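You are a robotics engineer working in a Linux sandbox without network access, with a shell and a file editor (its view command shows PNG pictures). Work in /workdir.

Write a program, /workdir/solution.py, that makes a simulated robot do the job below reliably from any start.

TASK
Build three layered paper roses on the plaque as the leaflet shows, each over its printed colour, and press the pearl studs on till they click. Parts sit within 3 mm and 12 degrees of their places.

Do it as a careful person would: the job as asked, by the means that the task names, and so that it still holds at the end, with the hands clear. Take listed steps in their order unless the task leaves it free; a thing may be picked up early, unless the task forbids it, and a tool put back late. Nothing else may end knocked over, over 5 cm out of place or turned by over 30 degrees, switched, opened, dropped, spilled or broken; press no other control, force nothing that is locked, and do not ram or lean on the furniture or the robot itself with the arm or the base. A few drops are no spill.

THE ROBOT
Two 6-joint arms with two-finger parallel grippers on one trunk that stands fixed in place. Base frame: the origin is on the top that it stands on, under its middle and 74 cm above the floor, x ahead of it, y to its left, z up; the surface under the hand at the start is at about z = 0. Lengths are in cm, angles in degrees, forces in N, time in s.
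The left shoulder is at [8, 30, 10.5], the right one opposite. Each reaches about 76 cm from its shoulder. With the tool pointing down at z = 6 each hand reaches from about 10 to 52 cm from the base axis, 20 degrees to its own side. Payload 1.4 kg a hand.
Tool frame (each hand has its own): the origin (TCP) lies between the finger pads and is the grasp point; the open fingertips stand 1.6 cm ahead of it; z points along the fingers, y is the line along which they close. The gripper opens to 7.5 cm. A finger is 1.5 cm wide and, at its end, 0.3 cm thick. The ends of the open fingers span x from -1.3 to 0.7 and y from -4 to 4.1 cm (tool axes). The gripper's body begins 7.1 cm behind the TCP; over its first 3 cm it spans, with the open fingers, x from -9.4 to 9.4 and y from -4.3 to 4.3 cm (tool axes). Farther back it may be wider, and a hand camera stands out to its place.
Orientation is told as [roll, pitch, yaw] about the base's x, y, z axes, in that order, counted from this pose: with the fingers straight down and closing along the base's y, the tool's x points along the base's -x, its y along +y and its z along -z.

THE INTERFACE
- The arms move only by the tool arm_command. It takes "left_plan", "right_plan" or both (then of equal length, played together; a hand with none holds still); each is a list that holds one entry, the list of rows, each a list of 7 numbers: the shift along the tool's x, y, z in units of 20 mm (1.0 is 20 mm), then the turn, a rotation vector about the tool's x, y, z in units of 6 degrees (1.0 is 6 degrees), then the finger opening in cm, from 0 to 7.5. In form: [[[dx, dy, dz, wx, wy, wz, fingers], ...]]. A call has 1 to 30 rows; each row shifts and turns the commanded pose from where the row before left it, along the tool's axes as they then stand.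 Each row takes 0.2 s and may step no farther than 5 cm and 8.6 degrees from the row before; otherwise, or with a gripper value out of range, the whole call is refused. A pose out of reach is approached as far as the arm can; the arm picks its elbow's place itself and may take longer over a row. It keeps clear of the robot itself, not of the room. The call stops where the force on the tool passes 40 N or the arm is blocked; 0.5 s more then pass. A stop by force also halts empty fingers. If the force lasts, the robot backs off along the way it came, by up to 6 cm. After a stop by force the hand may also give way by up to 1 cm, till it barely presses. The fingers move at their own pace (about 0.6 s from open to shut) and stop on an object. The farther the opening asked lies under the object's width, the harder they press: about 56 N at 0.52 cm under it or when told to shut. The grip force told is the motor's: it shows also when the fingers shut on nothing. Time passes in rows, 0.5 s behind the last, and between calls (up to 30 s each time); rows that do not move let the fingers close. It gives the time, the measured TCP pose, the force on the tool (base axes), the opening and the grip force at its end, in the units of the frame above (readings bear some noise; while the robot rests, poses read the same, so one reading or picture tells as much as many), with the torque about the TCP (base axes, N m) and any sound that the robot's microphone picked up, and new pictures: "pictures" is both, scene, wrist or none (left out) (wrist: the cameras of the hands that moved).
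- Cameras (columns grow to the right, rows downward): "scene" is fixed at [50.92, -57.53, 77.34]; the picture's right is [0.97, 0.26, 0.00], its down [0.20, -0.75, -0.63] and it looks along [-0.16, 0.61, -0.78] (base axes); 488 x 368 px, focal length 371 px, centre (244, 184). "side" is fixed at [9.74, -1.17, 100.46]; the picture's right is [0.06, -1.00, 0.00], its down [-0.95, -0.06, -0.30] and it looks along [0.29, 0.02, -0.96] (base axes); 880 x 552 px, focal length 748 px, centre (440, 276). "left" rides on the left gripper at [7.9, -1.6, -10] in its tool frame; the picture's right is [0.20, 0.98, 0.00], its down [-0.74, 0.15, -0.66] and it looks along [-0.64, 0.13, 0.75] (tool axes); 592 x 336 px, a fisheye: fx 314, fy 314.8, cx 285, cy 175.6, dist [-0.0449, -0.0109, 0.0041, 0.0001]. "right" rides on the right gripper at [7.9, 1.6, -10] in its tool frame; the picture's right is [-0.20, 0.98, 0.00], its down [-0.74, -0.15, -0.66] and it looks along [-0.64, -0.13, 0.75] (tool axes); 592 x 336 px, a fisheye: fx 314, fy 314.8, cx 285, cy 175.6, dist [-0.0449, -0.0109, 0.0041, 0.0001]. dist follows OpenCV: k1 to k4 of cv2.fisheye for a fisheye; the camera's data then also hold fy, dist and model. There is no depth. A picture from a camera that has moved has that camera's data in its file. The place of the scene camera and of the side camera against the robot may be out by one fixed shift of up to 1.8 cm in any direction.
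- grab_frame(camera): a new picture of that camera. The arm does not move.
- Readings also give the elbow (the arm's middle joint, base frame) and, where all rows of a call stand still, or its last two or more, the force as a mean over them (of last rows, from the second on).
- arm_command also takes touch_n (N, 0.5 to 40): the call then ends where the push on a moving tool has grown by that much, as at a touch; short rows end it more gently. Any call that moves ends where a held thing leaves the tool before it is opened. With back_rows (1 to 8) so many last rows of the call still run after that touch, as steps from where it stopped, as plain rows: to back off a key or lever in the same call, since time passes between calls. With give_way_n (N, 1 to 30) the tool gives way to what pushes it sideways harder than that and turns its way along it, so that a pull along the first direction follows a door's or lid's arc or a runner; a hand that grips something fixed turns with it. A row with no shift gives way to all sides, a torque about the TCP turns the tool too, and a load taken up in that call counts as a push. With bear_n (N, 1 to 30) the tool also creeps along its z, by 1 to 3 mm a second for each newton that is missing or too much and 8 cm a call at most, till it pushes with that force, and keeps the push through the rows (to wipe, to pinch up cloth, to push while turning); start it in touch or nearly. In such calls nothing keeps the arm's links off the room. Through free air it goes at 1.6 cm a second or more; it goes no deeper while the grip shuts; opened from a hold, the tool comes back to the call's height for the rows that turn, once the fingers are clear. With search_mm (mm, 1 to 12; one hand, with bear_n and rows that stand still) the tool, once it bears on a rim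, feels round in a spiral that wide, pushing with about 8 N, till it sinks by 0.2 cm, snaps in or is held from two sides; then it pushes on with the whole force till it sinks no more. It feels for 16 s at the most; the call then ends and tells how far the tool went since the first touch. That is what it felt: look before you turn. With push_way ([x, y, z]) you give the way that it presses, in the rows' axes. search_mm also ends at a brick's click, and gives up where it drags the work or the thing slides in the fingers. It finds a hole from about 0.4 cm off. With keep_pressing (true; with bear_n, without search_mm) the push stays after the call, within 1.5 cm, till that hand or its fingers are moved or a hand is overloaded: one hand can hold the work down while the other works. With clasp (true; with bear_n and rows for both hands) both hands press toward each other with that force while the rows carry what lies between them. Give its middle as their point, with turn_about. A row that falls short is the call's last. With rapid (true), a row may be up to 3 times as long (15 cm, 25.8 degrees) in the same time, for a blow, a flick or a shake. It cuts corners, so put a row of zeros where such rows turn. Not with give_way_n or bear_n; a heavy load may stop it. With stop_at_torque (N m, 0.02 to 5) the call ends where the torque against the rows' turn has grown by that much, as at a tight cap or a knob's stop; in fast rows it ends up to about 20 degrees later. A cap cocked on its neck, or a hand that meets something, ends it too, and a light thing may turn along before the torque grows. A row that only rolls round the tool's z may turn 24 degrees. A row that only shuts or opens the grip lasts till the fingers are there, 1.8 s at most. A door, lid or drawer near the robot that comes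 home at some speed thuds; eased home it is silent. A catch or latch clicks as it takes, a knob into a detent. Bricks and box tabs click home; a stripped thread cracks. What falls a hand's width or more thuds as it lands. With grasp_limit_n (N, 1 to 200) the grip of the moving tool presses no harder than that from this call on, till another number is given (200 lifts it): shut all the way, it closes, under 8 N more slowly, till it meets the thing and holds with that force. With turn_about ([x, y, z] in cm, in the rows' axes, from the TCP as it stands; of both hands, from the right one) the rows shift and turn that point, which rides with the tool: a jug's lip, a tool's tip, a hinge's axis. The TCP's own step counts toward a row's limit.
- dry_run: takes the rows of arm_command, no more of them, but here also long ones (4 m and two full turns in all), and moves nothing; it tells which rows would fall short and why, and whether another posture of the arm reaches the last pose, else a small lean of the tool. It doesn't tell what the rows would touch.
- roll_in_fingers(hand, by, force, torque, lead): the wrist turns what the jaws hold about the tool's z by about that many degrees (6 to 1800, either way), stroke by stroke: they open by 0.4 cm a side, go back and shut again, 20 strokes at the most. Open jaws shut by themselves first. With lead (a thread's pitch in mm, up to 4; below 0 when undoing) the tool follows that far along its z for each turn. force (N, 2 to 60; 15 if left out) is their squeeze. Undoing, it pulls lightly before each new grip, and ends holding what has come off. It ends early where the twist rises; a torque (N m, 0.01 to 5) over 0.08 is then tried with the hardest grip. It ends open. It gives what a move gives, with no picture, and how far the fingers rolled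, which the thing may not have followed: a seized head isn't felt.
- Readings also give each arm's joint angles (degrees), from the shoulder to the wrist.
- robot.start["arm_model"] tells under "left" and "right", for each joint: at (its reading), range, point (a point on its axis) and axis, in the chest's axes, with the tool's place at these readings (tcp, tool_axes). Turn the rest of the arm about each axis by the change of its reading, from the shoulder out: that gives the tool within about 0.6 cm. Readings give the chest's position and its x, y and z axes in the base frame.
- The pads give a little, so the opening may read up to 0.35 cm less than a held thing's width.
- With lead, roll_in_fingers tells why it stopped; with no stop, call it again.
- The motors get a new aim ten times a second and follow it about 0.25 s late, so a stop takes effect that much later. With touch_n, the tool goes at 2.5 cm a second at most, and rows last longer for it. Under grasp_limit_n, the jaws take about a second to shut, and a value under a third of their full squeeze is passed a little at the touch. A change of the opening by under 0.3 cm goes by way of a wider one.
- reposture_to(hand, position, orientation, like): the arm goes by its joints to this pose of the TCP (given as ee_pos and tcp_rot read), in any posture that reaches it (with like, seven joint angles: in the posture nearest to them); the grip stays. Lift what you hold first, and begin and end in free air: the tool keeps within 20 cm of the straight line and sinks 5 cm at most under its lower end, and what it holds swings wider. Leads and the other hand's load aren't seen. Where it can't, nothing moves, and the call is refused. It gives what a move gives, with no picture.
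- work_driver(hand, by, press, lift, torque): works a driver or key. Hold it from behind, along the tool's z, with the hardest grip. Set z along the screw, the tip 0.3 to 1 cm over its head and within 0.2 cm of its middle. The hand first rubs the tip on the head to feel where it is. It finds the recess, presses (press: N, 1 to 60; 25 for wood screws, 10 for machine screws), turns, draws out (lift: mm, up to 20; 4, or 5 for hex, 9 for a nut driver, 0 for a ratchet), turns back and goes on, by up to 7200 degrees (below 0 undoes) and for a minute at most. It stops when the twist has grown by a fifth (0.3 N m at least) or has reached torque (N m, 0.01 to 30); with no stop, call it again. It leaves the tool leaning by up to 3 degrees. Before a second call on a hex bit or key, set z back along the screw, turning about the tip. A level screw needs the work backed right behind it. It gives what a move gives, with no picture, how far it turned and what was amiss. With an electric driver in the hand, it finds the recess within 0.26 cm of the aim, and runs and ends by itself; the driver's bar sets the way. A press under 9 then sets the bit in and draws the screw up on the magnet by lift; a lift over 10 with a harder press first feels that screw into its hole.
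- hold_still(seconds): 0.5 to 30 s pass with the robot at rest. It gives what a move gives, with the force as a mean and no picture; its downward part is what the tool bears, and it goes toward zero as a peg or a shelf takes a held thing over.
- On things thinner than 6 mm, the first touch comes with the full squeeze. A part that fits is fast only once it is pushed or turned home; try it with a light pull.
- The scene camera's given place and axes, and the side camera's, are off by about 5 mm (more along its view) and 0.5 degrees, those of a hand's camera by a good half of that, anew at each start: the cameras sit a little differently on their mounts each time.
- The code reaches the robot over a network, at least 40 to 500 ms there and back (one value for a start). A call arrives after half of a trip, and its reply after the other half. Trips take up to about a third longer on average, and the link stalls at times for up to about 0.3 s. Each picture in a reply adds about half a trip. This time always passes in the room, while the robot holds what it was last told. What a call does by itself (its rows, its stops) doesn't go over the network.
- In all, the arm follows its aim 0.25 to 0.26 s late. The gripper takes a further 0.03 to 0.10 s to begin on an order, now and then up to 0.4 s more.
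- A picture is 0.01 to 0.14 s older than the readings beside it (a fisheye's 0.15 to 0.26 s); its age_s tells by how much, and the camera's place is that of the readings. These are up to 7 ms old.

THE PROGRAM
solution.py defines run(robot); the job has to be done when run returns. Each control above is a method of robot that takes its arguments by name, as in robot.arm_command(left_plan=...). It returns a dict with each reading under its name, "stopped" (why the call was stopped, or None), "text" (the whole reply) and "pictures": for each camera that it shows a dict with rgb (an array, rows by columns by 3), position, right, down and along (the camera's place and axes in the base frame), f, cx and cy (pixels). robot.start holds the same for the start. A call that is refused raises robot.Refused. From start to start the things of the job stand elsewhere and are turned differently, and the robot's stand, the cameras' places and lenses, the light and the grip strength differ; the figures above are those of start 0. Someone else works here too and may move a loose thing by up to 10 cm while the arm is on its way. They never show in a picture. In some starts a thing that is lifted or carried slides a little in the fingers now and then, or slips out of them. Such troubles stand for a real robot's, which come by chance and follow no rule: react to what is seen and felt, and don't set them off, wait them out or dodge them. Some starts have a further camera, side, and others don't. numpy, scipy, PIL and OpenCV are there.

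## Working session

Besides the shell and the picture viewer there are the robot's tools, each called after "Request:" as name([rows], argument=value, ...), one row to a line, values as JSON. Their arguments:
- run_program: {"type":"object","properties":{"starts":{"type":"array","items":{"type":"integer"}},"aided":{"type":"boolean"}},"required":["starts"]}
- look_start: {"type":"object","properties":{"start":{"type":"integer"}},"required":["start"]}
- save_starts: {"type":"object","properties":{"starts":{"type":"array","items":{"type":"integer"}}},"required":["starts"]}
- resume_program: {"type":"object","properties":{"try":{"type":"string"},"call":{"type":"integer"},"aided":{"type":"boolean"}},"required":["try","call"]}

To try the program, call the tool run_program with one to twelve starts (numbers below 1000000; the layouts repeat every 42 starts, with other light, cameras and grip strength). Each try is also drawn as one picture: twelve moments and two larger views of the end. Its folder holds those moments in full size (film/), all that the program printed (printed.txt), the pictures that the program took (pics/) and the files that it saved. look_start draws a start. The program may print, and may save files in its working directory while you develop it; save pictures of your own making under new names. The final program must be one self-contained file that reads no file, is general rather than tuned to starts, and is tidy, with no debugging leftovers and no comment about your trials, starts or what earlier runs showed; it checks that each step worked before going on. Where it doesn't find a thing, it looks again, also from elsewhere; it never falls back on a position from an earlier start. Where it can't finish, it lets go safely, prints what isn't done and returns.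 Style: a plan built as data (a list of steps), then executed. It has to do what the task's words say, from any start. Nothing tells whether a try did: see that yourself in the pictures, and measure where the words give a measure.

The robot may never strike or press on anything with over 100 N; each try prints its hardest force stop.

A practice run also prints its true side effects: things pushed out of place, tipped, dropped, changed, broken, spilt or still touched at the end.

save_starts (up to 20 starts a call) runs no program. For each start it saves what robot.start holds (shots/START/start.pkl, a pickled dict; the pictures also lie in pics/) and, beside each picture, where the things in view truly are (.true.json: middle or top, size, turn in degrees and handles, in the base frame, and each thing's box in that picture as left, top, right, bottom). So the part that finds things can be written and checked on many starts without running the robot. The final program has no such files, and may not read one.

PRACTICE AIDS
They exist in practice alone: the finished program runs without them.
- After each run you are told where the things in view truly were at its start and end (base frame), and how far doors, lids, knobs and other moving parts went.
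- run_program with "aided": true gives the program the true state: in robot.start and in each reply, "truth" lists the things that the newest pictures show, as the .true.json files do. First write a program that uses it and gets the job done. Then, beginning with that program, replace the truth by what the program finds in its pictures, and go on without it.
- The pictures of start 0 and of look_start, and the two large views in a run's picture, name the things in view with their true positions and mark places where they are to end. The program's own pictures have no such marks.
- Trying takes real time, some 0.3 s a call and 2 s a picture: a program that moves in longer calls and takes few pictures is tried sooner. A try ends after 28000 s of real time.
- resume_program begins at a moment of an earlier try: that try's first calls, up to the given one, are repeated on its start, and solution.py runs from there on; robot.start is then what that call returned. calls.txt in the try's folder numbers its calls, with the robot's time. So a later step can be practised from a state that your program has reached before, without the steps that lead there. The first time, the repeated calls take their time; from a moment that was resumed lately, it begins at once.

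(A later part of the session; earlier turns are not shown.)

```bash
cd /workdir && ls && wc -l src/*.py && cat x_drop.py && cat devlog.py
```

```text
__pycache__
a1.py
arm2.py
ba1.py
ba2.py
ba3.py
base.py
dev.py
devlog.py
dy.py
e1.py
e10.py
e11.py
e12.py
e13.py
e2.py
e20.py
e21.py
e3.py
e30.py
e31.py
e4.py
e5.py
e6.py
e7.py
e8.py
e9.py
ed.py
jl.py
kin1.py
kin2.py
mont.py
off.py
p1.py
pics
runs
samples.pkl
shapefit.py
shots
show.py
show2.py
slides.py
smp.py
solution.py
src
src_v020
src_v023
src_v029
src_v032
start0
steps.py
studs.pkl
sub.py
t1.py
t10.py
t11.py
t2.py
t20.py
t21.py
t22.py
t23.py
t24.py
t25.py
t26.py
t27.py
t28.py
t29.py
t3.py
t30.py
t31.py
t32.py
t33.py
t34.py
t35.py
t36.py
t37.py
t38.py
t39.py
t4.py
t40.py
t41.py
t42.py
t43.py
t44.py
t45.py
t46.py
t47.py
t48.py
t5.py
t50.py
t51.py
t52.py
t53.py
t54.py
t55.py
t56.py
t57.py
t58.py
t59.py
t6.py
t7.py
t8.py
t9.py
tmp
trace.txt
truth.py
x_collect.py
x_drop.py
x_twist.py
xarm.py
yaws.py
   198 src/a_geom.py
   153 src/b_view.py
   206 src/c_parts.py
   156 src/d_plaque.py
   247 src/e_arm.py
   198 src/f_room.py
   186 src/g_spot.py
   145 src/gg_fallen.py
   187 src/h_grasp.py
   670 src/i_build.py
  2346 total
# development only: each part is dropped once near the plaque, instead of being threaded
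_thread=Builder.thread;_done=set()
def _dropper(b,arm,colour):
    kind=arm.load.kind;rng=np.random.default_rng(len(LOG))
    if (kind,colour) in _done or rng.random()>DROP.get(kind,0): _done.add((kind,colour));return _thread(b,arm,colour)
    _done.add((kind,colour));own=rng.random()<.3
    p=carry(b.room.plaque,[*PINS[colour],0])+np.r_[rng.normal(size=2)*(.9 if own else 4),0]
    ang=min(range(-180,180,20),key=lambda a:effort(b.room,arm,pose(turn(Z*a*DEG),p+4*Z)@inverse(arm.held),3))
    b.go(arm,arm.approach(pose(turn(rng.normal(size=3)*.3*[1,1,0])@turn(Z*ang*DEG),p+6*Z)@inverse(arm.held),45*DEG))
    arm.command([],opening=7.5,rest=8);tr('  DEVDROP');arm.lose_load()
Builder.thread=_dropper
DROP=dict(leaf=.7,large=.7,medium=.7,small=.7,stud=.7)


import pickle as _pk, time as _tm, traceback as _tb
np.set_printoptions(precision=2,suppress=True,linewidth=200,floatmode='fixed',sign=' ')
LOG=[];_F=open('trace.txt','w');_S=[]
def tr(*a): print('#%d'%len(LOG),*a,file=_F,flush=True)
def six(F): return np.r_[F[:3,3],turn_vector(F)/DEG]
class Tap:
    def __init__(s,robot):
        s._r=robot;s.start=robot.start;s.Refused=robot.Refused
    def __getattr__(s,n):
        f=getattr(s._r,n)
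        def g(**k):
            r=f(**k);LOG.append(dict(call=n,kw=k,r=r))
            if n!='grab_frame':
                ex=[l[:200] for l in r['text'].split('\n') if not l.startswith(('left_','right_','chest','clock','pictures','every row')) and 'joints allow' not in l and l.strip()]
                ex=[l for l in ex if not l.startswith('stops so far')]
                if ex: tr('     ',n,ex)
            return r
        return g
def wrapm(C,name,after=None,before=None):
    f=getattr(C,name)
    def g(s,*a,**k):
        if before: before(s,*a)
        try: r=f(s,*a,**k)
        except (Trouble,Hopeless) as e:
            if not hasattr(e,'seen'): e.seen=1;tr('  !!',name,e)
            raise
        if after: after(s,r,*a)
        return r
    g.__name__=name;setattr(C,name,g)
def _snap(s,v): v.log=LOG[-1];v.n=len(LOG);v.log.update(arm=s.name,joints=s.joints,width=s.width)
wrapm(Arm,'snap',_snap)
wrapm(Arm,'develop',lambda s,v,_:v.log.update(frame=v.frame,mount=s.mount,balance=s.balance,error=s.error.copy()))
_fp=fit_part;_Q=[0]
def fit_part(v,k,t,e,sp,re):
    r=_fp(v,k,t,e,sp,re);v.log.setdefault('fits',[]).append((k,t,r[0]));v.log.setdefault('fitargs',[]).append((k,t,e,sp,re,r[2]));_Q[0]=round(r[2],2);return r
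_fq=find_plaque
def find_plaque(v,*a):
    r=_fq(v,*a);v.log['plaqueargs']=a
    if r: v.log['plaque']=r[0];v.log['psd']=np.sqrt(np.diag(r[1])[:3])
    return r
_rs=rim_support
def rim_support(v,sh,F):
    r=_rs(v,sh,F);tr('    rim %.2f %d'%(r[0],round(r[1]/DEG)));return r
def _tl(): return [l for l in LOG if l['call']=='grab_frame'][-1]
def _true(kind,colour):
    T=_tl()['r'].get('truth',[]);P=[pose(turn(Z*x['yaw']*DEG),[*x['centre'][:2],PLAQUE_TOP]) for x in T if 'plaque' in x['name']]
    if not P: return None
    S=P[0]@seat(kind,colour);C=[(carry(inverse(S),x['centre'])-Z*x['size'][2]/2,x['tilt'],round(wrap(x['yaw']*DEG-heading(S),SHAPES[kind].period)/DEG)) for x in T if kind in x['name'] and (kind in('leaf','stud') or colour in x['name'])]
    return min(C,key=lambda c:norm(c[0]),default=None)
def _near(k,t,p):
    T=[x for x in LOG[-1]['r'].get('truth',[]) if k in x['name'] and 'block' not in x['name'] and (k in('leaf','stud') or t in x['name'])]
    x=min(T,key=lambda x:norm(x['centre']-p),default=None);return x and (x['centre'],x['tilt'])
def _conf(s,r,arm,kind,colour):
    t=_true(kind,colour);tr('  => ',r,t);_tl()['confirm']=(kind,colour,t)
    _S.append('%s%s%s'%(kind[:2],colour[:2],'' if t is None else '%+d'%t[2]+('' if norm(t[0])<.3 and t[1]<8 else '(BAD)')))
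if 'Builder' in globals():
    wrapm(Scout,'survey',lambda s,r:(tr('plaque',s.room.plaque[:2,3],round(heading(s.room.plaque)/DEG),'foot',s.room.foot,'trays',len(s.room.trays),' '.join('%s-%s(%.0f,%.0f)%.2f'%(p.kind[:2],p.tint[:2],*p.place[:2],p.worth) for p in s.parts)),LOG[-1].update(room=dict(s.room.__dict__))))
    wrapm(Scout,'search',before=lambda s,*a:tr('  search',*a))
    wrapm(Scout,'refind_plaque',lambda s,r,*a:tr('  refound',s.room.plaque[:2,3],round(heading(s.room.plaque)/DEG)))
    wrapm(Scout,'examine',lambda s,p,k,t,n,*a:tr('  EXAMINE',k,t,n,'->',p and (p.middle,round(lean(p.frame)/DEG),p.fallen,p.by_plaque is not None),_near(k,t,n if p is None else p.middle)))
    wrapm(Scout,'gather_clues',lambda s,C,*a:([c.view.log.update(guess=(a[0],a[1],inverse(c.view.frame)@c.guesses[0])) for c in C],tr('    clues',['%.2f%s'%(c.certainty(),'P'*(c.view.plaque is not None)) for c in C])))
    wrapm(Scout,'follow',lambda s,r,p,v:(v.log.setdefault('fits',[]).append((p.kind,p.tint,inverse(v.frame)@p.frame)),tr('    follow %.2f'%Clues(v,p.shape,p.tint).support(p.frame[None],.5)[0],v.plaque is not None,p.middle)))
    wrapm(Builder,'secure',before=lambda s,*a:tr('SECURE',*a))
    wrapm(Scout,'track_plaque');wrapm(Scout,'travel');wrapm(Arm,'move')
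    wrapm(Builder,'mount',before=lambda s,*a:tr('MOUNT',*a))
    wrapm(Builder,'choose',lambda s,g,*a:g and tr('  choose %s cost %.1f tilt %.0f spin %.0f direct %d'%(g.arm.name,g.cost,np.arcsin(g.hold[2,0])/DEG,g.joints[5]/DEG,g.direct),g.grip.width,g.part.place,'' if g.shift is None else g.shift,'lean %.0f'%(lean(g.part.frame)/DEG)))
    wrapm(Builder,'straighten',before=lambda s,*a:tr('  STRAIGHTEN',*a));wrapm(Builder,'slide',before=lambda s,*a:tr('  SLIDE'));wrapm(Builder,'pick_up');wrapm(Arm,'creep',lambda s,r,p,g,m,*a:len(a)==3 and tr('    down',g-carry(s.tool,p),round(s.joints[2]/DEG)))
    wrapm(Builder,'watch_load',lambda s,v,arm,*a:(v.log.update(held=(arm.load.kind,arm.load.tint,arm.held)),tr('    held',arm.held[:3,3],'lean %.0f'%(lean(arm.tool@arm.held)/DEG),'z %.2f'%(arm.tool@arm.held)[2,3],_Q[0],arm.width)))
    wrapm(Builder,'sight_pin',lambda s,r,arm,c:tr('      tip',r,'sd',_tl()['psd'],'true',(_true(arm.load.kind,c) or [0])[0]-Z*(PIN_HEIGHT-seat(arm.load.kind,c)[2,3]),arm.reply[arm.name+'_force']))
    wrapm(Builder,'set_down',lambda s,r,*a:tr('  set down',s.parts[-1].place,'tool lean %.0f part lean %.0f'%(180-lean(a[0].tool)/DEG,lean(a[0].tool@a[0].held)/DEG),np.round(a[0].joints/DEG),_near(s.parts[-1].kind,s.parts[-1].tint,s.parts[-1].place)))
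    wrapm(Builder,'bring_over_pin',lambda s,r,arm,c:tr('  over',np.round(arm.joints/DEG).astype(int)))
    wrapm(Builder,'thread');wrapm(Builder,'press',lambda s,r,arm,*a:tr('  pressed',arm.reply[arm.name+'_force']));wrapm(Builder,'confirm',_conf)
    PLAN=[(getattr(Builder,f.__name__),d) for f,d in PLAN]
def _end():
    seen={};P=None
    for l in LOG:
        T=l['r'].get('truth',[])
        for x in T:
            if 'plaque' in x['name']: P=pose(turn(Z*x['yaw']*DEG),[*x['centre'][:2],PLAQUE_TOP])
        for x in T if any('plaque' in x['name'] for x in T) else []:
            for k in SHAPES:
                for c in PINS:
                    S=P@seat(k,c)
                    if k in x['name'] and (k in('leaf','stud') or c in x['name']):
                        d=carry(inverse(S),x['centre'])-Z*x['size'][2]/2
                        if norm(d)<1.5: seen[k,c]=norm(d),round(wrap(x['yaw']*DEG-heading(S),SHAPES[k].period)/DEG)*(k!='stud')
    return len(seen),['%s %s %.2f %d'%(*k,*v) for k,v in seen.items() if v[0]>.22 or abs(v[1])>3]
_run=run
def run(robot):
    t=_tm.process_time()
    try: _run(Tap(robot))
    finally:
        try: print('END',_end())
        except Exception as e: print(repr(e))
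        _pk.dump((LOG,robot.start),open('log.pkl','wb'));print('cpu %.0f pics %d'%(_tm.process_time()-t,sum('frame' in l for l in LOG)))
```

```bash
cd /workdir && cat src/i_build.py
```

```text
# ---------------------------------------------------------------- keeping track of things

ROUGH_PLAQUE = (scatter(2, 0.07, 0.1), (12, 8, 4, 2))
KNOWN_PLAQUE = (scatter([0.5, 0.5, 0.2], 0.006, 0.02), (16, 8, 4, 2))


def overhead(tool):
    """The tool's pose straight above, at the height for travelling."""
    return raised(tool, max(2, TRAVEL_HEIGHT + 0.2 - carry(tool, TIP)[2]))


class Scout:
    """Moves the arms about and knows where the plaque and the loose parts are."""

    def __init__(self, robot):
        self.arms = left, right = Arm(robot, "left"), Arm(robot, "right")
        left.partner, right.partner = right, left
        self.room, self.parts, self.missed = None, [], []
        self.built = {colour: [] for colour in PINS}

    def rest_pose(self, arm):
        return np.radians([65 * arm.linkage.side, 0, 85, 80, 0, 0])

    def parked(self, arm):
        return abs(arm.joints - self.rest_pose(arm)).max() < 8 * DEG

    def park(self, arm):
        if not self.parked(arm):
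            self.travel(arm, self.rest_pose(arm))

    def travel(self, arm, joints, **options):
        """Takes an arm to these joints; where it finds no way, it draws in and tries once more."""
        for _ in range(0 if joints is None else 2):
            arm.take_stock()
            route = next(filter(arm.can_follow, self.room.routes(arm, joints)), None)
            if route is None:
                arm.move(drawn_in(arm.joints, 1))
            elif arm.move(*route, **options):
                return
        raise Trouble(f"the {arm.name} arm has no way there")

    def go(self, arm, joints, **options):
        self.park(arm.partner)
        self.travel(arm, joints, **options)

    def see_plaque(self, view, guesses=()):
        """The plaque's pose in the camera frame and its spread, wherever it is in the view; or None."""
        heights = {colour: 0.6 * len(kinds) for colour, kinds in self.built.items()}
        return find_plaque(view, [*guesses, *spot_plaque(view, heights)], self.bare(), *ROUGH_PLAQUE)

    def bare(self):
        return [colour for colour, kinds in self.built.items() if len(kinds) < 2]

    def sweep(self, arm, way):
        """Raw pictures all around an arm, with its fingers at several openings."""
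        side, views = arm.linkage.side, []
        for swing, opening in zip(np.linspace(110, -59, 8), (7.5, 7.5, 5, 2.5, 0, 0, 0, 0)):
            arm.move(np.radians([swing * side, 5, 73, 82, -35 * side * way, 90 * side * way]), opening=opening)
            views.append(arm.snap())
        arm.move(self.rest_pose(arm))
        return views

    def survey(self):
        """Looks over the whole table, and calibrates both arms and their cameras on the plaque."""
        def sight(fresh, guesses=()):
            views.extend(fresh)
            fits = [(view, self.see_plaque(view, guesses)) for view in fresh]
            sightings.extend((view.arm, view.joints, *fit) for view, fit in fits if fit)

        def map_room():
            plaque = calibrate(self.arms, sightings)
            for view in views:
                view.frame = view.arm.tool_at(view.joints) @ view.arm.mount
            self.room = Room(views, [arm.linkage.base for arm in self.arms], plaque)

        views, sightings = [], []
        for arm in self.arms:
            arm.move(np.radians([0, 5, 73, 82, 0, 0]), self.rest_pose(arm))
        for arm in self.arms:
            raw = self.sweep(arm, 1)
            arm.mount, arm.balance = find_mount(arm.mount, raw), white_balance(raw)
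            sight([arm.develop(view) for view in raw])
        for arm in self.arms:
            if not sightings:
                sight([arm.develop(view) for view in self.sweep(arm, -1)])
        if not sightings:
            raise Trouble("the plaque isn't to be seen")
        map_room()
        for arm in self.arms:
            for joints in most_unlike(self.room.vantages(arm, self.room.plaque[:3, 3], (24, 32, 42))[:12], 3):
                self.go(arm, joints)
                sight([arm.look()], [self.room.plaque])
        map_room()
        for view in views:
            self.parts = merge(self.parts, spot_parts(view, self.room, self.built))

    def notice_plaque(self, view):
        """Notes the plaque's pose in this view, if it is clearly seen; tells if so."""
        fit = self.see_plaque(view, [self.room.plaque])
        if fit and np.trace(fit[1][:2, :2]) < 0.15 ** 2:
            view.plaque = view.frame @ fit[0]
            if norm(offset(self.room.plaque, view.plaque) * [1, 1, 0, 0, 0, 10]) > 1.5:
                self.room.plaque = levelled(view.plaque, PLAQUE_TOP)
        return view.plaque is not None

    def notice(self, view):
        """Brings the list of loose parts up to date with this view; gives the parts in it."""
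        self.notice_plaque(view)
        self.room.trays = [fit_tray(view, tray) for tray in self.room.trays]
        found = spot_parts(view, self.room, self.built)
        self.parts = merge([part for part in self.parts if not plainly_in(view, part)], found)
        return found

    def look_at(self, place, arms, choice=0, distances=(32, 26, 42)):
        """A view of this place from above, by the handiest arm that can; or None. Each choice is from elsewhere."""
        for arm in sorted(arms, key=lambda arm: abs(norm(place[:2] - arm.linkage.base) - 25)):
            vantages = most_unlike(self.room.vantages(arm, place, distances)[:20], choice + 1, arm.eye_at)
            if vantages:
                self.go(arm, vantages[-1], opening=0, **({} if arm.load else {"grasp_limit_n": 200}))
                return arm.look()
        return None

    def lying(self, kind, tint):
        """The loose parts of this sort, the best seen first. One that has fallen has to be dealt with before all."""
        parts = sorted((part for part in self.parts if part.is_a(kind, tint)), key=lambda part: -part.worth)
        return [part for part in parts if part.fallen] or parts

    def mounted(self):
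        return [Part(kind, tint_of(kind, colour), self.room.plaque @ seat(kind, colour), 1)
                for colour, kinds in self.built.items() for kind in kinds]

    def things(self, but=None):
        """Points on all that lies on the table."""
        loose = [carry(part.frame, part.shape.corners) for part in self.parts if part is not but]
        roses = [carry(part.frame, part.shape.solid) for part in self.mounted()]
        return np.concatenate([self.room.edges(), *loose, *roses])

    def gather_clues(self, kind, tint, near, least):
        """Looks for a part near a place from at least so many sides, and from more where there is a sign of it."""
        def may_lie(places):
            apart = (norm(places[:, None] - others, axis=2) > 1.3).all(1)
            on_table = self.room.top[cells(places)] & (self.room.gaps(places) > 0)
            return apart & on_table & (norm(places - near, axis=1) < 15)

        others = np.reshape([part.place for part in self.parts + self.mounted() if part.is_a(kind, tint)], (-1, 3))
        clues, place = [], near
        for choice in range(6):
            view = self.look_at(place, self.arms, choice, (25, 30, 38))
            if view is None:
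                break
            if self.notice_plaque(view):
                view.frame = self.room.plaque @ inverse(view.plaque) @ view.frame
            clues.append(Clues(view, SHAPES[kind], tint, may_lie))
            best, joined = max(clues, key=Clues.certainty), sum(one.view.plaque is not None for one in clues)
            if best.certainty() > 0.7:
                place, least = best.guesses[0][:3, 3], 6 if 0 < joined < 3 else 4
            if len(clues) >= least:
                break
        return clues

    def examine(self, kind, tint, near, least=5):
        """Finds a part that may lie in any way near a place; gives it, or None."""
        self.parts = [part for part in self.parts if not part.is_a(kind, tint) or norm((part.place - near)[:2]) > 2.5]
        clues = self.gather_clues(kind, tint, near, least)
        found = clues and locate(clues, self.room)
        if not found:
            return None
        part = Part(kind, tint, found[0], 1, True, found[1])
        off_plaque = outside(self.room.plaque, PLAQUE_HALF, part.place) > part.shape.radius
        if kind == "stud" and off_plaque and self.room.from_edges(part.place) > 2:
            turned = stud_attitude(clues, part)
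            part.frame, part.by_plaque = part.frame @ turned, None
        missed = any(norm((other.place - part.place)[:2]) < 2 for other in self.missed if other.is_a(kind, tint))
        if off_plaque and lean(part.frame) < 8 * DEG and not missed:
            part = Part(kind, tint, levelled(part.frame, self.room.floor(part.place)), 0.15)
        self.parts = [other for other in self.parts if other.tint != tint or norm(other.place - part.place) > 2]
        self.parts.append(part)
        return part

    def follow(self, part, view):
        """Gives a fallen part its pose against the hand in this view; tells if it is still there."""
        with_plaque = part.by_plaque is not None and self.notice_plaque(view)
        frame, play = (view.plaque @ part.by_plaque, 0.15) if with_plaque else (part.frame, 1.4)
        support, part.frame = match_place(Clues(view, part.shape, part.tint), frame, play)
        return support > 0.45

    def search(self, kind, tint, near):
        """Looks for a part: where it was missed, at others of its tint that were poorly seen, then all over."""
        missed = [part.place for part in self.missed if part.is_a(kind, tint)]
        if any(self.examine(kind, tint, place, 3) for place in most_unlike(missed[::-1], 3)):
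            return
        doubtful = [part.place for part in self.parts if part.tint == tint and part.worth < 0.1]
        grid = [place for place in MAP[40::40, 20::40].reshape(-1, 3) if self.room.top[cells(place)]]
        grid.sort(key=lambda place: norm(place - near))
        stops = [(near, 0), (near, 1)] + [(place, 0) for place in doubtful + grid] + [(place, 1) for place in grid]
        for place, choice in stops:
            view = self.look_at(place, self.arms, choice)
            if view and self.notice(view) and self.lying(kind, tint):
                return
        if not any(self.examine(kind, tint, place, 2) for place in [self.room.plaque[:3, 3], *grid]):
            raise Hopeless("it isn't to be found")

    def refind_plaque(self, arm, first=0):
        """Looks from well above for the plaque, wherever it is by now; gives the view."""
        for choice in range(first, first + 3):
            view = self.look_at(self.room.plaque[:3, 3], [arm], choice)
            fit = view and self.see_plaque(view, [self.room.plaque])
            if fit:
                view.plaque = view.frame @ fit[0]
                self.room.plaque = levelled(view.plaque, PLAQUE_TOP)
                return view
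        raise Trouble("the plaque isn't to be seen")

    def track_plaque(self, view):
        """Finds the plaque's pose as it is against the hand in this view; gives the view."""
        fit = find_plaque(view, [self.room.plaque], self.bare(), *KNOWN_PLAQUE)
        if not fit or np.trace(fit[1][:2, :2]) > 0.15 ** 2:
            raise PlaqueMoved("the plaque isn't where it was")
        view.plaque = view.frame @ fit[0]
        self.room.plaque = levelled(view.plaque, PLAQUE_TOP)
        return view


# ---------------------------------------------------------------- building

# Depths on the pin: the one that shows a part to be on it, and the least and most at which it is let go.
# Then how much the fingers open.
Release = namedtuple("Release", "sure least most opening")
RELEASES = {"leaf": Release(0.55, 0.85, 0.85, 0.6), "large": Release(0.44, 0.7, 0.7, 0.8),
            "medium": Release(0.26, 0.4, 0.62, 0.8), "small": Release(0.16, 0.27, 0.42, 0.9),
            "stud": Release(0.26, 0.4, 0.4, 0.45)}
# From which turn on its pin a layer is turned back, and how much higher it is pinched then, above what lies below.
STRAIGHTENING = {"leaf": (7 * DEG, 0.1), "large": (7 * DEG, 0), "medium": (11 * DEG, 0.45), "small": (11 * DEG, 0.3)}


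class Builder(Scout):
    """Picks parts up and puts them on the pins."""

    def __init__(self, robot):
        super().__init__(robot)
        self.clicked = dict.fromkeys(PINS, False)
        self.last_seen, self.failed, self.first_held = None, [], None

    def choose(self, kind, colour, habit):
        """The best grasp of a part for this pin, or None. habit favours grasps near the arm's present posture."""
        def cost(grasp):
            tried = sum(np.exp(-norm(grasp.joints - joints) ** 2 / 0.2) for joints in self.failed)
            return grasp.cost + habit * norm(grasp.joints - grasp.arm.joints) + 3 * tried

        def total(order):
            first, *others = (ways[part][pin] for part, pin in zip(order, pins))
            return 1.02 * min(map(cost, first), default=50) + sum(min([50] + [g.cost for g in rest]) for rest in others)

        tint = tint_of(kind, colour)
        pins = [colour] + [pin for pin in PINS if pin != colour != tint and kind not in self.built[pin]]
        at_pin = {pin: {arm: stances(self.room, arm, kind, self.room.plaque @ on_tip(kind, pin), fine=True)
                        for arm in self.arms} for pin in pins}
        ways = {part: grasps(self.room, self.arms, part, self.things(but=part), at_pin)
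                for part in self.lying(kind, tint)[:len(pins)]}
        part = min(itertools.permutations(ways), key=total)[0]
        self.last_seen = part.place
        easy = sorted((grasp for grasp in ways[part][colour] if grasp.cost < SLIDING), key=cost)[:12]
        grasp = next(filter(self.can_take, easy), None) if len(self.failed) < 3 else None
        if grasp is None:
            every = ways[part][colour] + slides(self.room, self.arms, part, self.things(but=part))
            grasp = next(filter(self.can_take, sorted(every, key=cost)[:60]), None)
        if grasp is None:
            self.parts.remove(part)
        return grasp

    def can_take(self, grasp):
        """Whether the robot lets the arm go to a grasp, and a little nearer to its own body still."""
        arm, tool = grasp.arm, grasp.part.frame @ grasp.hold
        nearer = pose(at=1.2 * self.room.toward_robot(grasp.part.place) - 0.3 * Z) @ tool
        goals = [arm.approach(frame) for frame in (overhead(tool), overhead(nearer), nearer, tool)]
        self.park(arm.partner)
        return arm.can_follow([drawn_in(arm.joints, 1), drawn_in(grasp.joints, 1), *goals])

    def fetch(self, kind, colour):
        """Goes to a part for this pin and takes it, wherever it lies by now; gives the grasp."""
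        tint, in_view = tint_of(kind, colour), []
        for attempt in range(10):
            if not self.lying(kind, tint):
                self.search(kind, tint, self.last_seen)
            grasp = self.choose(kind, colour, 0.1 + attempt ** 2 * bool(in_view))
            if grasp is None:
< truncated lines 289-372 >
....3), tilt=6 * DEG, least=0.8):
        """Looks how the part sits in the fingers; a change under least pixels is noise. Gives the view."""
        part = arm.load
        if arm.width < 0.3:
            arm.lose_load()
        view = arm.look()
        part.frame = arm.tool @ arm.held
        tilt = tilt if part.shape.lobes else 0.005
        axes = block_diag(*[arm.held[:3, :3]] * 2)
        fitted = not part.fallen and part.refit(view, axes.T @ scatter(shift, tilt, tilt) @ axes)
        if fitted:
            before, after = (view.pixels(carry(state.frame, part.shape.corners)) for state in (part, fitted))
            if norm(after - before, axis=1).mean() > least:
                arm.load, arm.held = fitted, inverse(arm.tool) @ fitted.frame
        return view

    def let_go(self, arm, wide=False):
        arm.relax()
        opening = WIDE_OPEN if wide else min(arm.width + RELEASES[arm.load.kind].opening, WIDE_OPEN)
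        for _ in range(3):
            arm.command([], opening=opening, rest=4)
            if arm.width > opening - 0.15:
                break
        arm.load = None
        self.rise(arm)

    def rise(self, arm):
        arm.creep(TIP, carry(arm.tool, TIP) + Z * 1.2, ANY_WAY, 0.5, 2)
        arm.move(arm.approach(raised(overhead(arm.tool), 0.5), 45 * DEG))

    def set_down(self, arm, colour):
        """Lays the held part on free ground from where it can be taken to its pin, as upright as the hand can."""
        part, pin, things = arm.load, carry(self.room.plaque, [*PINS[colour], 0]), self.things()
        taker = min(self.arms, key=lambda other: abs(norm(pin[:2] - other.linkage.base) - 28))
        ways = []
        for spot in free_spots(self.room, self.parts, [arm, taker], pin):
            ways += ways_down(self.room, arm, spot, things)
            cost, tool = min(ways, key=lambda way: way[0])
            if cost < 4 + len(ways) / 800:
                break
        if not ways or cost == np.inf:
            raise Trouble("there is no room to set it down")
        floor = part.shape.bottom(tool @ arm.held)
        self.go(arm, arm.approach(overhead(tool)))
        self.watch_load(arm)
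        tool = raised(tool, floor + (0.2 if part.fallen else 0.05) - part.shape.bottom(tool @ arm.held))
        arm.move(arm.approach(raised(tool, 0.75)))
        arm.settle(tool, 1, 0.1, arm.held[:3, 3], tries=4)
        frame = arm.tool @ arm.held
        self.let_go(arm, wide=lean(frame) > 40 * DEG)
        self.parts.append(Part(part.kind, part.tint, levelled(frame, floor), 0.15))

    def sight_pin(self, arm, colour):
        """Where the pin's tip is from the held part's hole."""
        view, part = self.watch_load(arm), arm.load
        if part.kind == "stud":
            shifted = norm(offset(self.first_held, arm.held)[:3]) > 0.2 and "snap" not in arm.sounds
        else:
            shifted = part.kind != "leaf" and hole_shift(view, inverse(arm.mount) @ arm.held) > 0.17
        if shifted:
            raise Trouble("it has shifted in the fingers")
        view.free &= 1 - cv2.dilate(silhouette(view, part.shape, part.frame), np.ones((9, 9)))
        return carry(self.track_plaque(view).plaque, [*PINS[colour], PIN_HEIGHT]) - (arm.tool @ arm.held)[:3, 3]

    def shift_load(self, arm, shift, means, within, tries=8):
        hole = arm.held[:3, 3]
        return arm.creep(hole, carry(arm.tool, hole) + shift, means, within, tries)

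    def bring_over_pin(self, arm, colour):
        """Takes the held part, turned as the leaflet shows, to just over the tip of its pin."""
        def over(height):
            tip = self.room.plaque @ on_tip(arm.load.kind, colour)
            tools = [tip @ pose(turn(Z * angle)) @ inverse(arm.held) for angle in np.arange(0, 6.28, period)]
            costs = [effort(self.room, arm, tool, arm.width, 2 * DEG) + habit * norm(offset(arm.tool, tool)[3:])
                     for tool in tools]
            if min(costs) == np.inf:
                raise Trouble("the hand can't bring it to the pin as it holds it")
            return raised(tools[np.argmin(costs)], height)

        period, habit = arm.load.shape.period, 0
        for _ in range(3):
            self.go(arm, arm.approach(overhead(over(0) @ pose(at=-2.5 * X))))
            try:
                self.sight_pin(arm, colour)
                break
            except PlaqueMoved:
                self.refind_plaque(arm)
        habit = 5
        arm.move(arm.approach(over(1.5)))
        arm.settle(over(1.1), 0.2, 0.25, arm.held[:3, 3], tries=3)
        arm.relax()

    def line_up(self, arm, colour):
        """Steers the hole onto the arc along which the shoulder lowers it to the pin; gives the way left."""
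        for _ in range(7):
            tip, way = self.sight_pin(arm, colour), arm.jacobian(arm.held[:3, 3])[:3, 1]
            miss = tip - way * tip[2] / way[2]
            if tip[2] > -0.25 and norm(miss) > 0.15:
                self.shift_load(arm, tip + Z * 0.5, UPRIGHT, 0.15, 3)
            elif tip[2] < -0.85:
                self.shift_load(arm, miss, SIDEWAYS, 0.08, 4)
                self.shift_load(arm, tip + Z * 0.6, UPRIGHT, 0.22, 2)
            else:
                self.shift_load(arm, miss, SIDEWAYS, 0.04)
                if norm(miss) < 0.1:
                    break
        return tip

    def headroom(self, arm):
        """How deep the held part can go on its pin before the fingertips come near the petals below."""
        level = list(SHAPES).index(arm.load.kind) - 1
        below = HUB_HEIGHT * level + list(SHAPES.values())[level].height if level >= 0 else 0
        fingers = carry(arm.tool, finger_points(arm.width + RELEASES[arm.load.kind].opening))
        return PIN_HEIGHT + fingers[:, 2].min() - (arm.tool @ arm.held)[2, 3] - below - 0.28

    def thread(self, arm, colour):
        """Slips the held part over the tip of its pin."""
        sure, least, most, _ = RELEASES[arm.load.kind]
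        for _ in range(3):
            self.bring_over_pin(arm, colour)
            self.shift_load(arm, self.line_up(arm, colour) - Z * min(0.18, least / 2), UPRIGHT, 0.15, 2)
            depth = np.clip(self.headroom(arm), least, most)
            self.shift_load(arm, self.sight_pin(arm, colour) - Z * depth, ANY_WAY, 0.09, 3 * ("snap" not in arm.sounds))
            if "snap" in arm.sounds:
                return
            tip = self.sight_pin(arm, colour)
            if tip[2] > sure and norm(tip[:2]) < 0.25 and lean(arm.tool @ arm.held) < 12 * DEG:
                self.shift_load(arm, Z * max(0, tip[2] - max(self.headroom(arm), least)), UPRIGHT, 0.1, 2)
                return
            self.shift_load(arm, Z * 1.0, UPRIGHT, 0.3, 3)
        raise Trouble("it doesn't go over the pin")

    def confirm(self, arm, kind, colour):
        """Makes sure that a part sits on its pin, from here or else from farther off; gives how far it is turned."""
        for attempt in range(3):
            try:
                view = self.refind_plaque(arm, attempt - 1) if attempt else self.track_plaque(arm.look())
            except PlaqueMoved:
                continue
            seated = view.plaque @ raised(seat(kind, colour), 0.15 * (kind == "stud"))
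            support, turned = rim_support(view, SHAPES[kind], inverse(view.frame) @ seated)
            if support > 0.7:
                return turned
        raise Dropped("it doesn't sit on its pin", carry(self.room.plaque, [*PINS[colour], 0]))

    def go_over_pin(self, kind, colour):
        """Takes the handiest hand, open, to above a pin; gives its arm."""
        frame = self.room.plaque @ on_tip(kind, colour)
        ways = [(cost + TILTS[way[0]] + 0.8 * self.parked(arm), way, arm)
                for arm in self.arms for way, cost in stances(self.room, arm, "stud", frame, fine=True).items()]
        if not ways:
            raise Trouble("no hand gets to the pin")
        _, way, arm = min(ways, key=lambda entry: entry[0])
        self.go(arm, arm.approach(overhead(frame @ hold("stud", *way))), opening=WIDE_OPEN, grasp_limit_n=200)
        return arm

    def straighten(self, kind, colour, turned):
        """Pinches a layer that is turned on its pin and turns it back."""
        on_plaque = seat(kind, colour) @ pose(turn(Z * turned))
        part = Part(kind, tint_of(kind, colour), self.room.plaque @ on_plaque, 1)
        things, grip, ways = self.things(), GRIPS[kind]._replace(opening=GRIPS[kind].width + 0.7, depth=0.1), []
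        things = things[norm((things - part.place)[:, :2], axis=1) > 3.7]
        for arm in self.arms:
            for (tilt, around), cost in stances(self.room, arm, kind, part.frame, fine=True).items():
                holding = raised(hold(kind, tilt, around), STRAIGHTENING[kind][1])
                cost += 3 * TILTS[tilt] + 30 * max(0, 0.85 - finger_room(part.frame @ holding, grip, things, 0)) ** 2
                ways.append(Grasp(cost, arm, part, grip, holding, None))
        if not ways:
            raise Trouble("no hand gets to it")
        grasp = min(ways, key=lambda way: way.cost)
        arm = grasp.arm
        self.go(arm, arm.approach(overhead(part.frame @ grasp.hold)), opening=grip.opening, grasp_limit_n=200)
        frame = self.reach_down(grasp, on_plaque).frame
        arm.command([], opening=0, rest=8, grasp_limit_n=3)
        goals = [frame @ pose(turn(-Z * turned * share)) @ inverse(frame) @ arm.tool for share in (0.25, 0.5, 0.75, 1)]
        with contextlib.suppress(Dropped):
            arm.move(*map(arm.approach, goals), loaded=True)
        arm.load, arm.held = part, inverse(grasp.hold)
        self.let_go(arm)

    def press(self, arm, colour):
        """Leans on a stud with the shut fingertips, a little harder each time, till it clicks."""
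        top = np.r_[PINS[colour], PIN_HEIGHT + SHAPES["stud"].height - 0.35]
        point = np.array([0.05 - np.clip(1.2 * arm.tool[2, 0], -0.4, 0.4), 0, FINGERTIP])
        tool = pose(arm.tool, carry(self.room.plaque, top)) @ pose(at=-point)
        arm.sounds = ""
        arm.command([], opening=0, rest=6, grasp_limit_n=GRIPS["stud"].force)
        arm.move(arm.approach(raised(tool, 1.1)))
        arm.relax()
        for _ in range(3):
            goal, way = carry(self.track_plaque(arm.look()).plaque, top), arm.jacobian(point)[:3, 1]
            above = goal + way * (carry(arm.tool, point) - goal)[2] / way[2]
            near = norm(above - carry(arm.tool, point)) < 0.4
            arm.creep(point, above, SIDEWAYS, 0.07)
            if near:
                break
        arm.creep(point, goal, UPRIGHT, 0.15, 2)
        for _ in range(16):
            if "snap" not in arm.sounds:
                arm.command([arm.aim - arm.jacobian(point)[2] * [0, 1, 1, 0, 0, 0] * 0.011 * DEG])
        arm.relax()
        self.rise(arm)
        self.clicked[colour] = "snap" in arm.sounds

    def back_off(self, colour):
        """After a mishap: lifts both hands clear and lays down what they hold."""
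        for arm in self.arms:
            if carry(arm.tool, TIP)[2] < TRAVEL_HEIGHT - 0.8:
                if not arm.load and arm.opening < arm.width - 0.5:
                    arm.command([], opening=arm.width + 1, rest=4)
                self.rise(arm)
            if arm.load:
                self.set_down(arm, colour)

    def fell_onto_pin(self, kind, colour, place):
        """Looks for a part that was lost near this place; tells if it has come to sit on its pin."""
        part = self.examine(kind, tint_of(kind, colour), place)
        if part is None or part.by_plaque is None:
            return False
        away = offset(seat(kind, colour), part.by_plaque)
        if norm(away[:2]) > 0.4 or away[2] > 0.55 or lean(part.frame) > 12 * DEG:
            return False
        self.parts.remove(part)
        return True

    def mount(self, kind, colour, lost_at=None):
        """Puts one part on its pin."""
        if len(self.built[colour]) != list(SHAPES).index(kind):
            raise Hopeless("the part below it is missing")
        self.last_seen, self.failed = self.room.plaque[:3, 3], []
        for _ in range(16):
            try:
                self.back_off(colour)
                if lost_at is not None and self.fell_onto_pin(kind, colour, lost_at):
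                    break
                lost_at = None
                grasp = self.fetch(kind, colour)
                if grasp.direct:
                    grasp.arm.sounds = ""
                    self.thread(grasp.arm, colour)
                    self.let_go(grasp.arm)
                    self.clicked[colour] = kind == "stud" and "snap" in grasp.arm.sounds
                    self.confirm(grasp.arm, kind, colour)
                    break
                if grasp.part.by_plaque is not None and self.built[colour]:
                    with contextlib.suppress(Hopeless):
                        self.secure(self.built[colour][-1], colour)
            except Trouble as trouble:
                print(f"{colour} {kind}: {trouble}; trying again")
                if isinstance(trouble, Dropped):
                    self.last_seen = lost_at = trouble.place
        else:
            self.back_off(colour)
            raise Hopeless("it didn't get on its pin")
        self.built[colour].append(kind)

    def secure(self, kind, colour):
        """Makes sure that a rose's top part is still on its pin; turns it back or presses it home if need be."""
        if kind not in self.built[colour]:
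            raise Hopeless("it isn't on its pin")
        for _ in range(5):
            try:
                self.back_off(colour)
                arm = self.go_over_pin(kind, colour)
                turned = self.confirm(arm, kind, colour)
                if self.clicked[colour] if kind == "stud" else abs(turned) < STRAIGHTENING[kind][0]:
                    return
                if kind == "stud":
                    self.press(arm, colour)
                else:
                    self.straighten(kind, colour, turned)
            except Trouble as trouble:
                print(f"{colour} {kind}: {trouble}; trying again")
                if isinstance(trouble, Dropped):
                    self.built[colour].pop()
                    self.mount(kind, colour, trouble.place)
        raise Hopeless("it doesn't sit as it should")

    def finish(self):
        for arm in self.arms:
            self.park(arm)


PLAN = [(Builder.survey, ()),
        *[(action, (kind, colour)) for kind in ("leaf", "large", "medium", "small")
          for action in (Builder.mount, Builder.secure) for colour in PINS],
        *[(action, ("stud", colour)) for colour in PINS for action in (Builder.mount, Builder.secure)],
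        (Builder.finish, ())]


def run(robot):
    builder = Builder(robot)
    for action, details in PLAN:
        try:
            action(builder, *details)
        except (Trouble, Hopeless, robot.Refused) as reason:
            print(f"Not done: {action.__name__} {' '.join(details)}: {reason}")
            if builder.room is None:
                return
```

```bash
cd /workdir && sed -n 283,376p src/i_build.py
```

```text
        tint, in_view = tint_of(kind, colour), []
        for attempt in range(10):
            if not self.lying(kind, tint):
                self.search(kind, tint, self.last_seen)
            grasp = self.choose(kind, colour, 0.1 + attempt ** 2 * bool(in_view))
            if grasp is None:
                in_view = []
                continue
            arm, tool = grasp.arm, grasp.part.frame @ grasp.hold
            above = arm.approach(overhead(tool))
            away = offset(arm.tool, arm.tool_at(above))
            self.failed.append(grasp.joints)
            if grasp.part in in_view and norm(away[:3]) < 2.5 and norm(away[3:]) < 40 * DEG:
                (self.pick_up if grasp.shift is None else self.slide)(grasp)
                self.failed.clear()
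                return grasp
            self.go(arm, above, opening=grasp.grip.opening, grasp_limit_n=200)
            self.failed.pop()
            in_view = self.look_under(arm, grasp.part)
        raise Trouble("no hand gets to it")

    def look_under(self, arm, part):
        """Looks at a part that should be under the hand; gives the parts that are seen."""
        view = arm.look()
        if part.fallen and self.follow(part, view):
            return [part]
        self.parts.remove(part)
        found = self.notice(view)
        if not any(other.is_a(part.kind, part.tint) and norm(other.place - part.place) < 4 for other in found):
            self.missed.append(part)
        return found

    def miss(self, grasp, text):
        """Gives the trouble of a grasp that failed. A fallen part, and any other at every second miss, is looked for anew."""
        if grasp.part in self.parts and (grasp.part.fallen or len(self.failed) % 2 == 0):
            self.parts.remove(grasp.part)
            self.missed.append(grasp.part)
        return Trouble(text)

    def reach_down(self, grasp, on_plaque=None):
        """Lowers the fingers to their place at a part, which is loose or has a pose on the plaque; gives the part."""
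        arm, part = grasp.arm, grasp.part
        for _ in range(3):
            arm.move(arm.approach(raised(part.frame @ grasp.hold, 1.5)), opening=grasp.grip.opening)
            if on_plaque is not None:
                part.frame = self.track_plaque(arm.look()).plaque @ on_plaque
            elif part.fallen:
                part = self.follow(part, arm.look()) and part
            else:
                part = part.refit(arm.look(), scatter([0.15, 0.15, 0.04], 0.01, 0.02))
            if not part:
                raise self.miss(grasp, "it isn't under the hand")
            goal = carry(part.frame @ grasp.hold, TIP)
            if norm((goal - carry(arm.tool, TIP))[:2]) < 0.6:
                break
        arm.creep(TIP, goal + Z * 0.45, ANY_WAY, 0.25, 2, 0.7)
        arm.creep(TIP, goal, ANY_WAY, 0.11, 4, 0.2 * grasp.grip.depth)
        arm.relax()
        if not arm.creep(TIP, goal, ANY_WAY, 0.35, 2, 0.2):
            arm.relax()
            raise self.miss(grasp, "the fingers don't get down to it")
        return part

    def slide(self, grasp):
        arm, part = grasp.arm, self.reach_down(grasp)
        steps = np.linspace(0, grasp.shift, int(norm(grasp.shift) / 0.8)) - 0.7 * Z
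        arm.move(*[arm.approach(pose(at=step) @ arm.tool) for step in steps], loaded=True)
        arm.relax()
        self.rise(arm)
        grasp.part.frame = pose(at=grasp.shift) @ part.frame

    def pick_up(self, grasp):
        arm, part, grip = grasp.arm, self.reach_down(grasp), grasp.grip
        held = inverse(arm.tool) @ part.frame
        held[:3, 3] -= Y * carry(held, Z * grip.height)[1]
        before, narrowest = arm.tool, min(grip.width, GRIPS[part.kind].width)
        for _ in range(3):
            arm.command([], opening=0, rest=8, grasp_limit_n=grip.force)
            if arm.width < narrowest + 0.15:
                break
        if not narrowest - 0.45 < arm.width < grip.width + 0.45:
            raise self.miss(grasp, "the fingers missed it")
        self.parts.remove(grasp.part)
        arm.load, arm.held = part, held
        self.watch_load(arm, np.hypot([0.15, 0.06, 0.04], offset(before, arm.tool)[:3]), 3 * DEG, 0)
        self.first_held = arm.held
        arm.move(arm.approach(raised(arm.tool, 1.5)), arm.approach(overhead(arm.tool)))
        self.watch_load(arm)

    def watch_load(self, arm, shift=(0.1, 0.04, 0.3), tilt=6 * DEG, least=0.8):
        """Looks how the part sits in the fingers; a change under least pixels is noise. Gives the view."""
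        part = arm.load
        if arm.width < 0.3:
            arm.lose_load()
```

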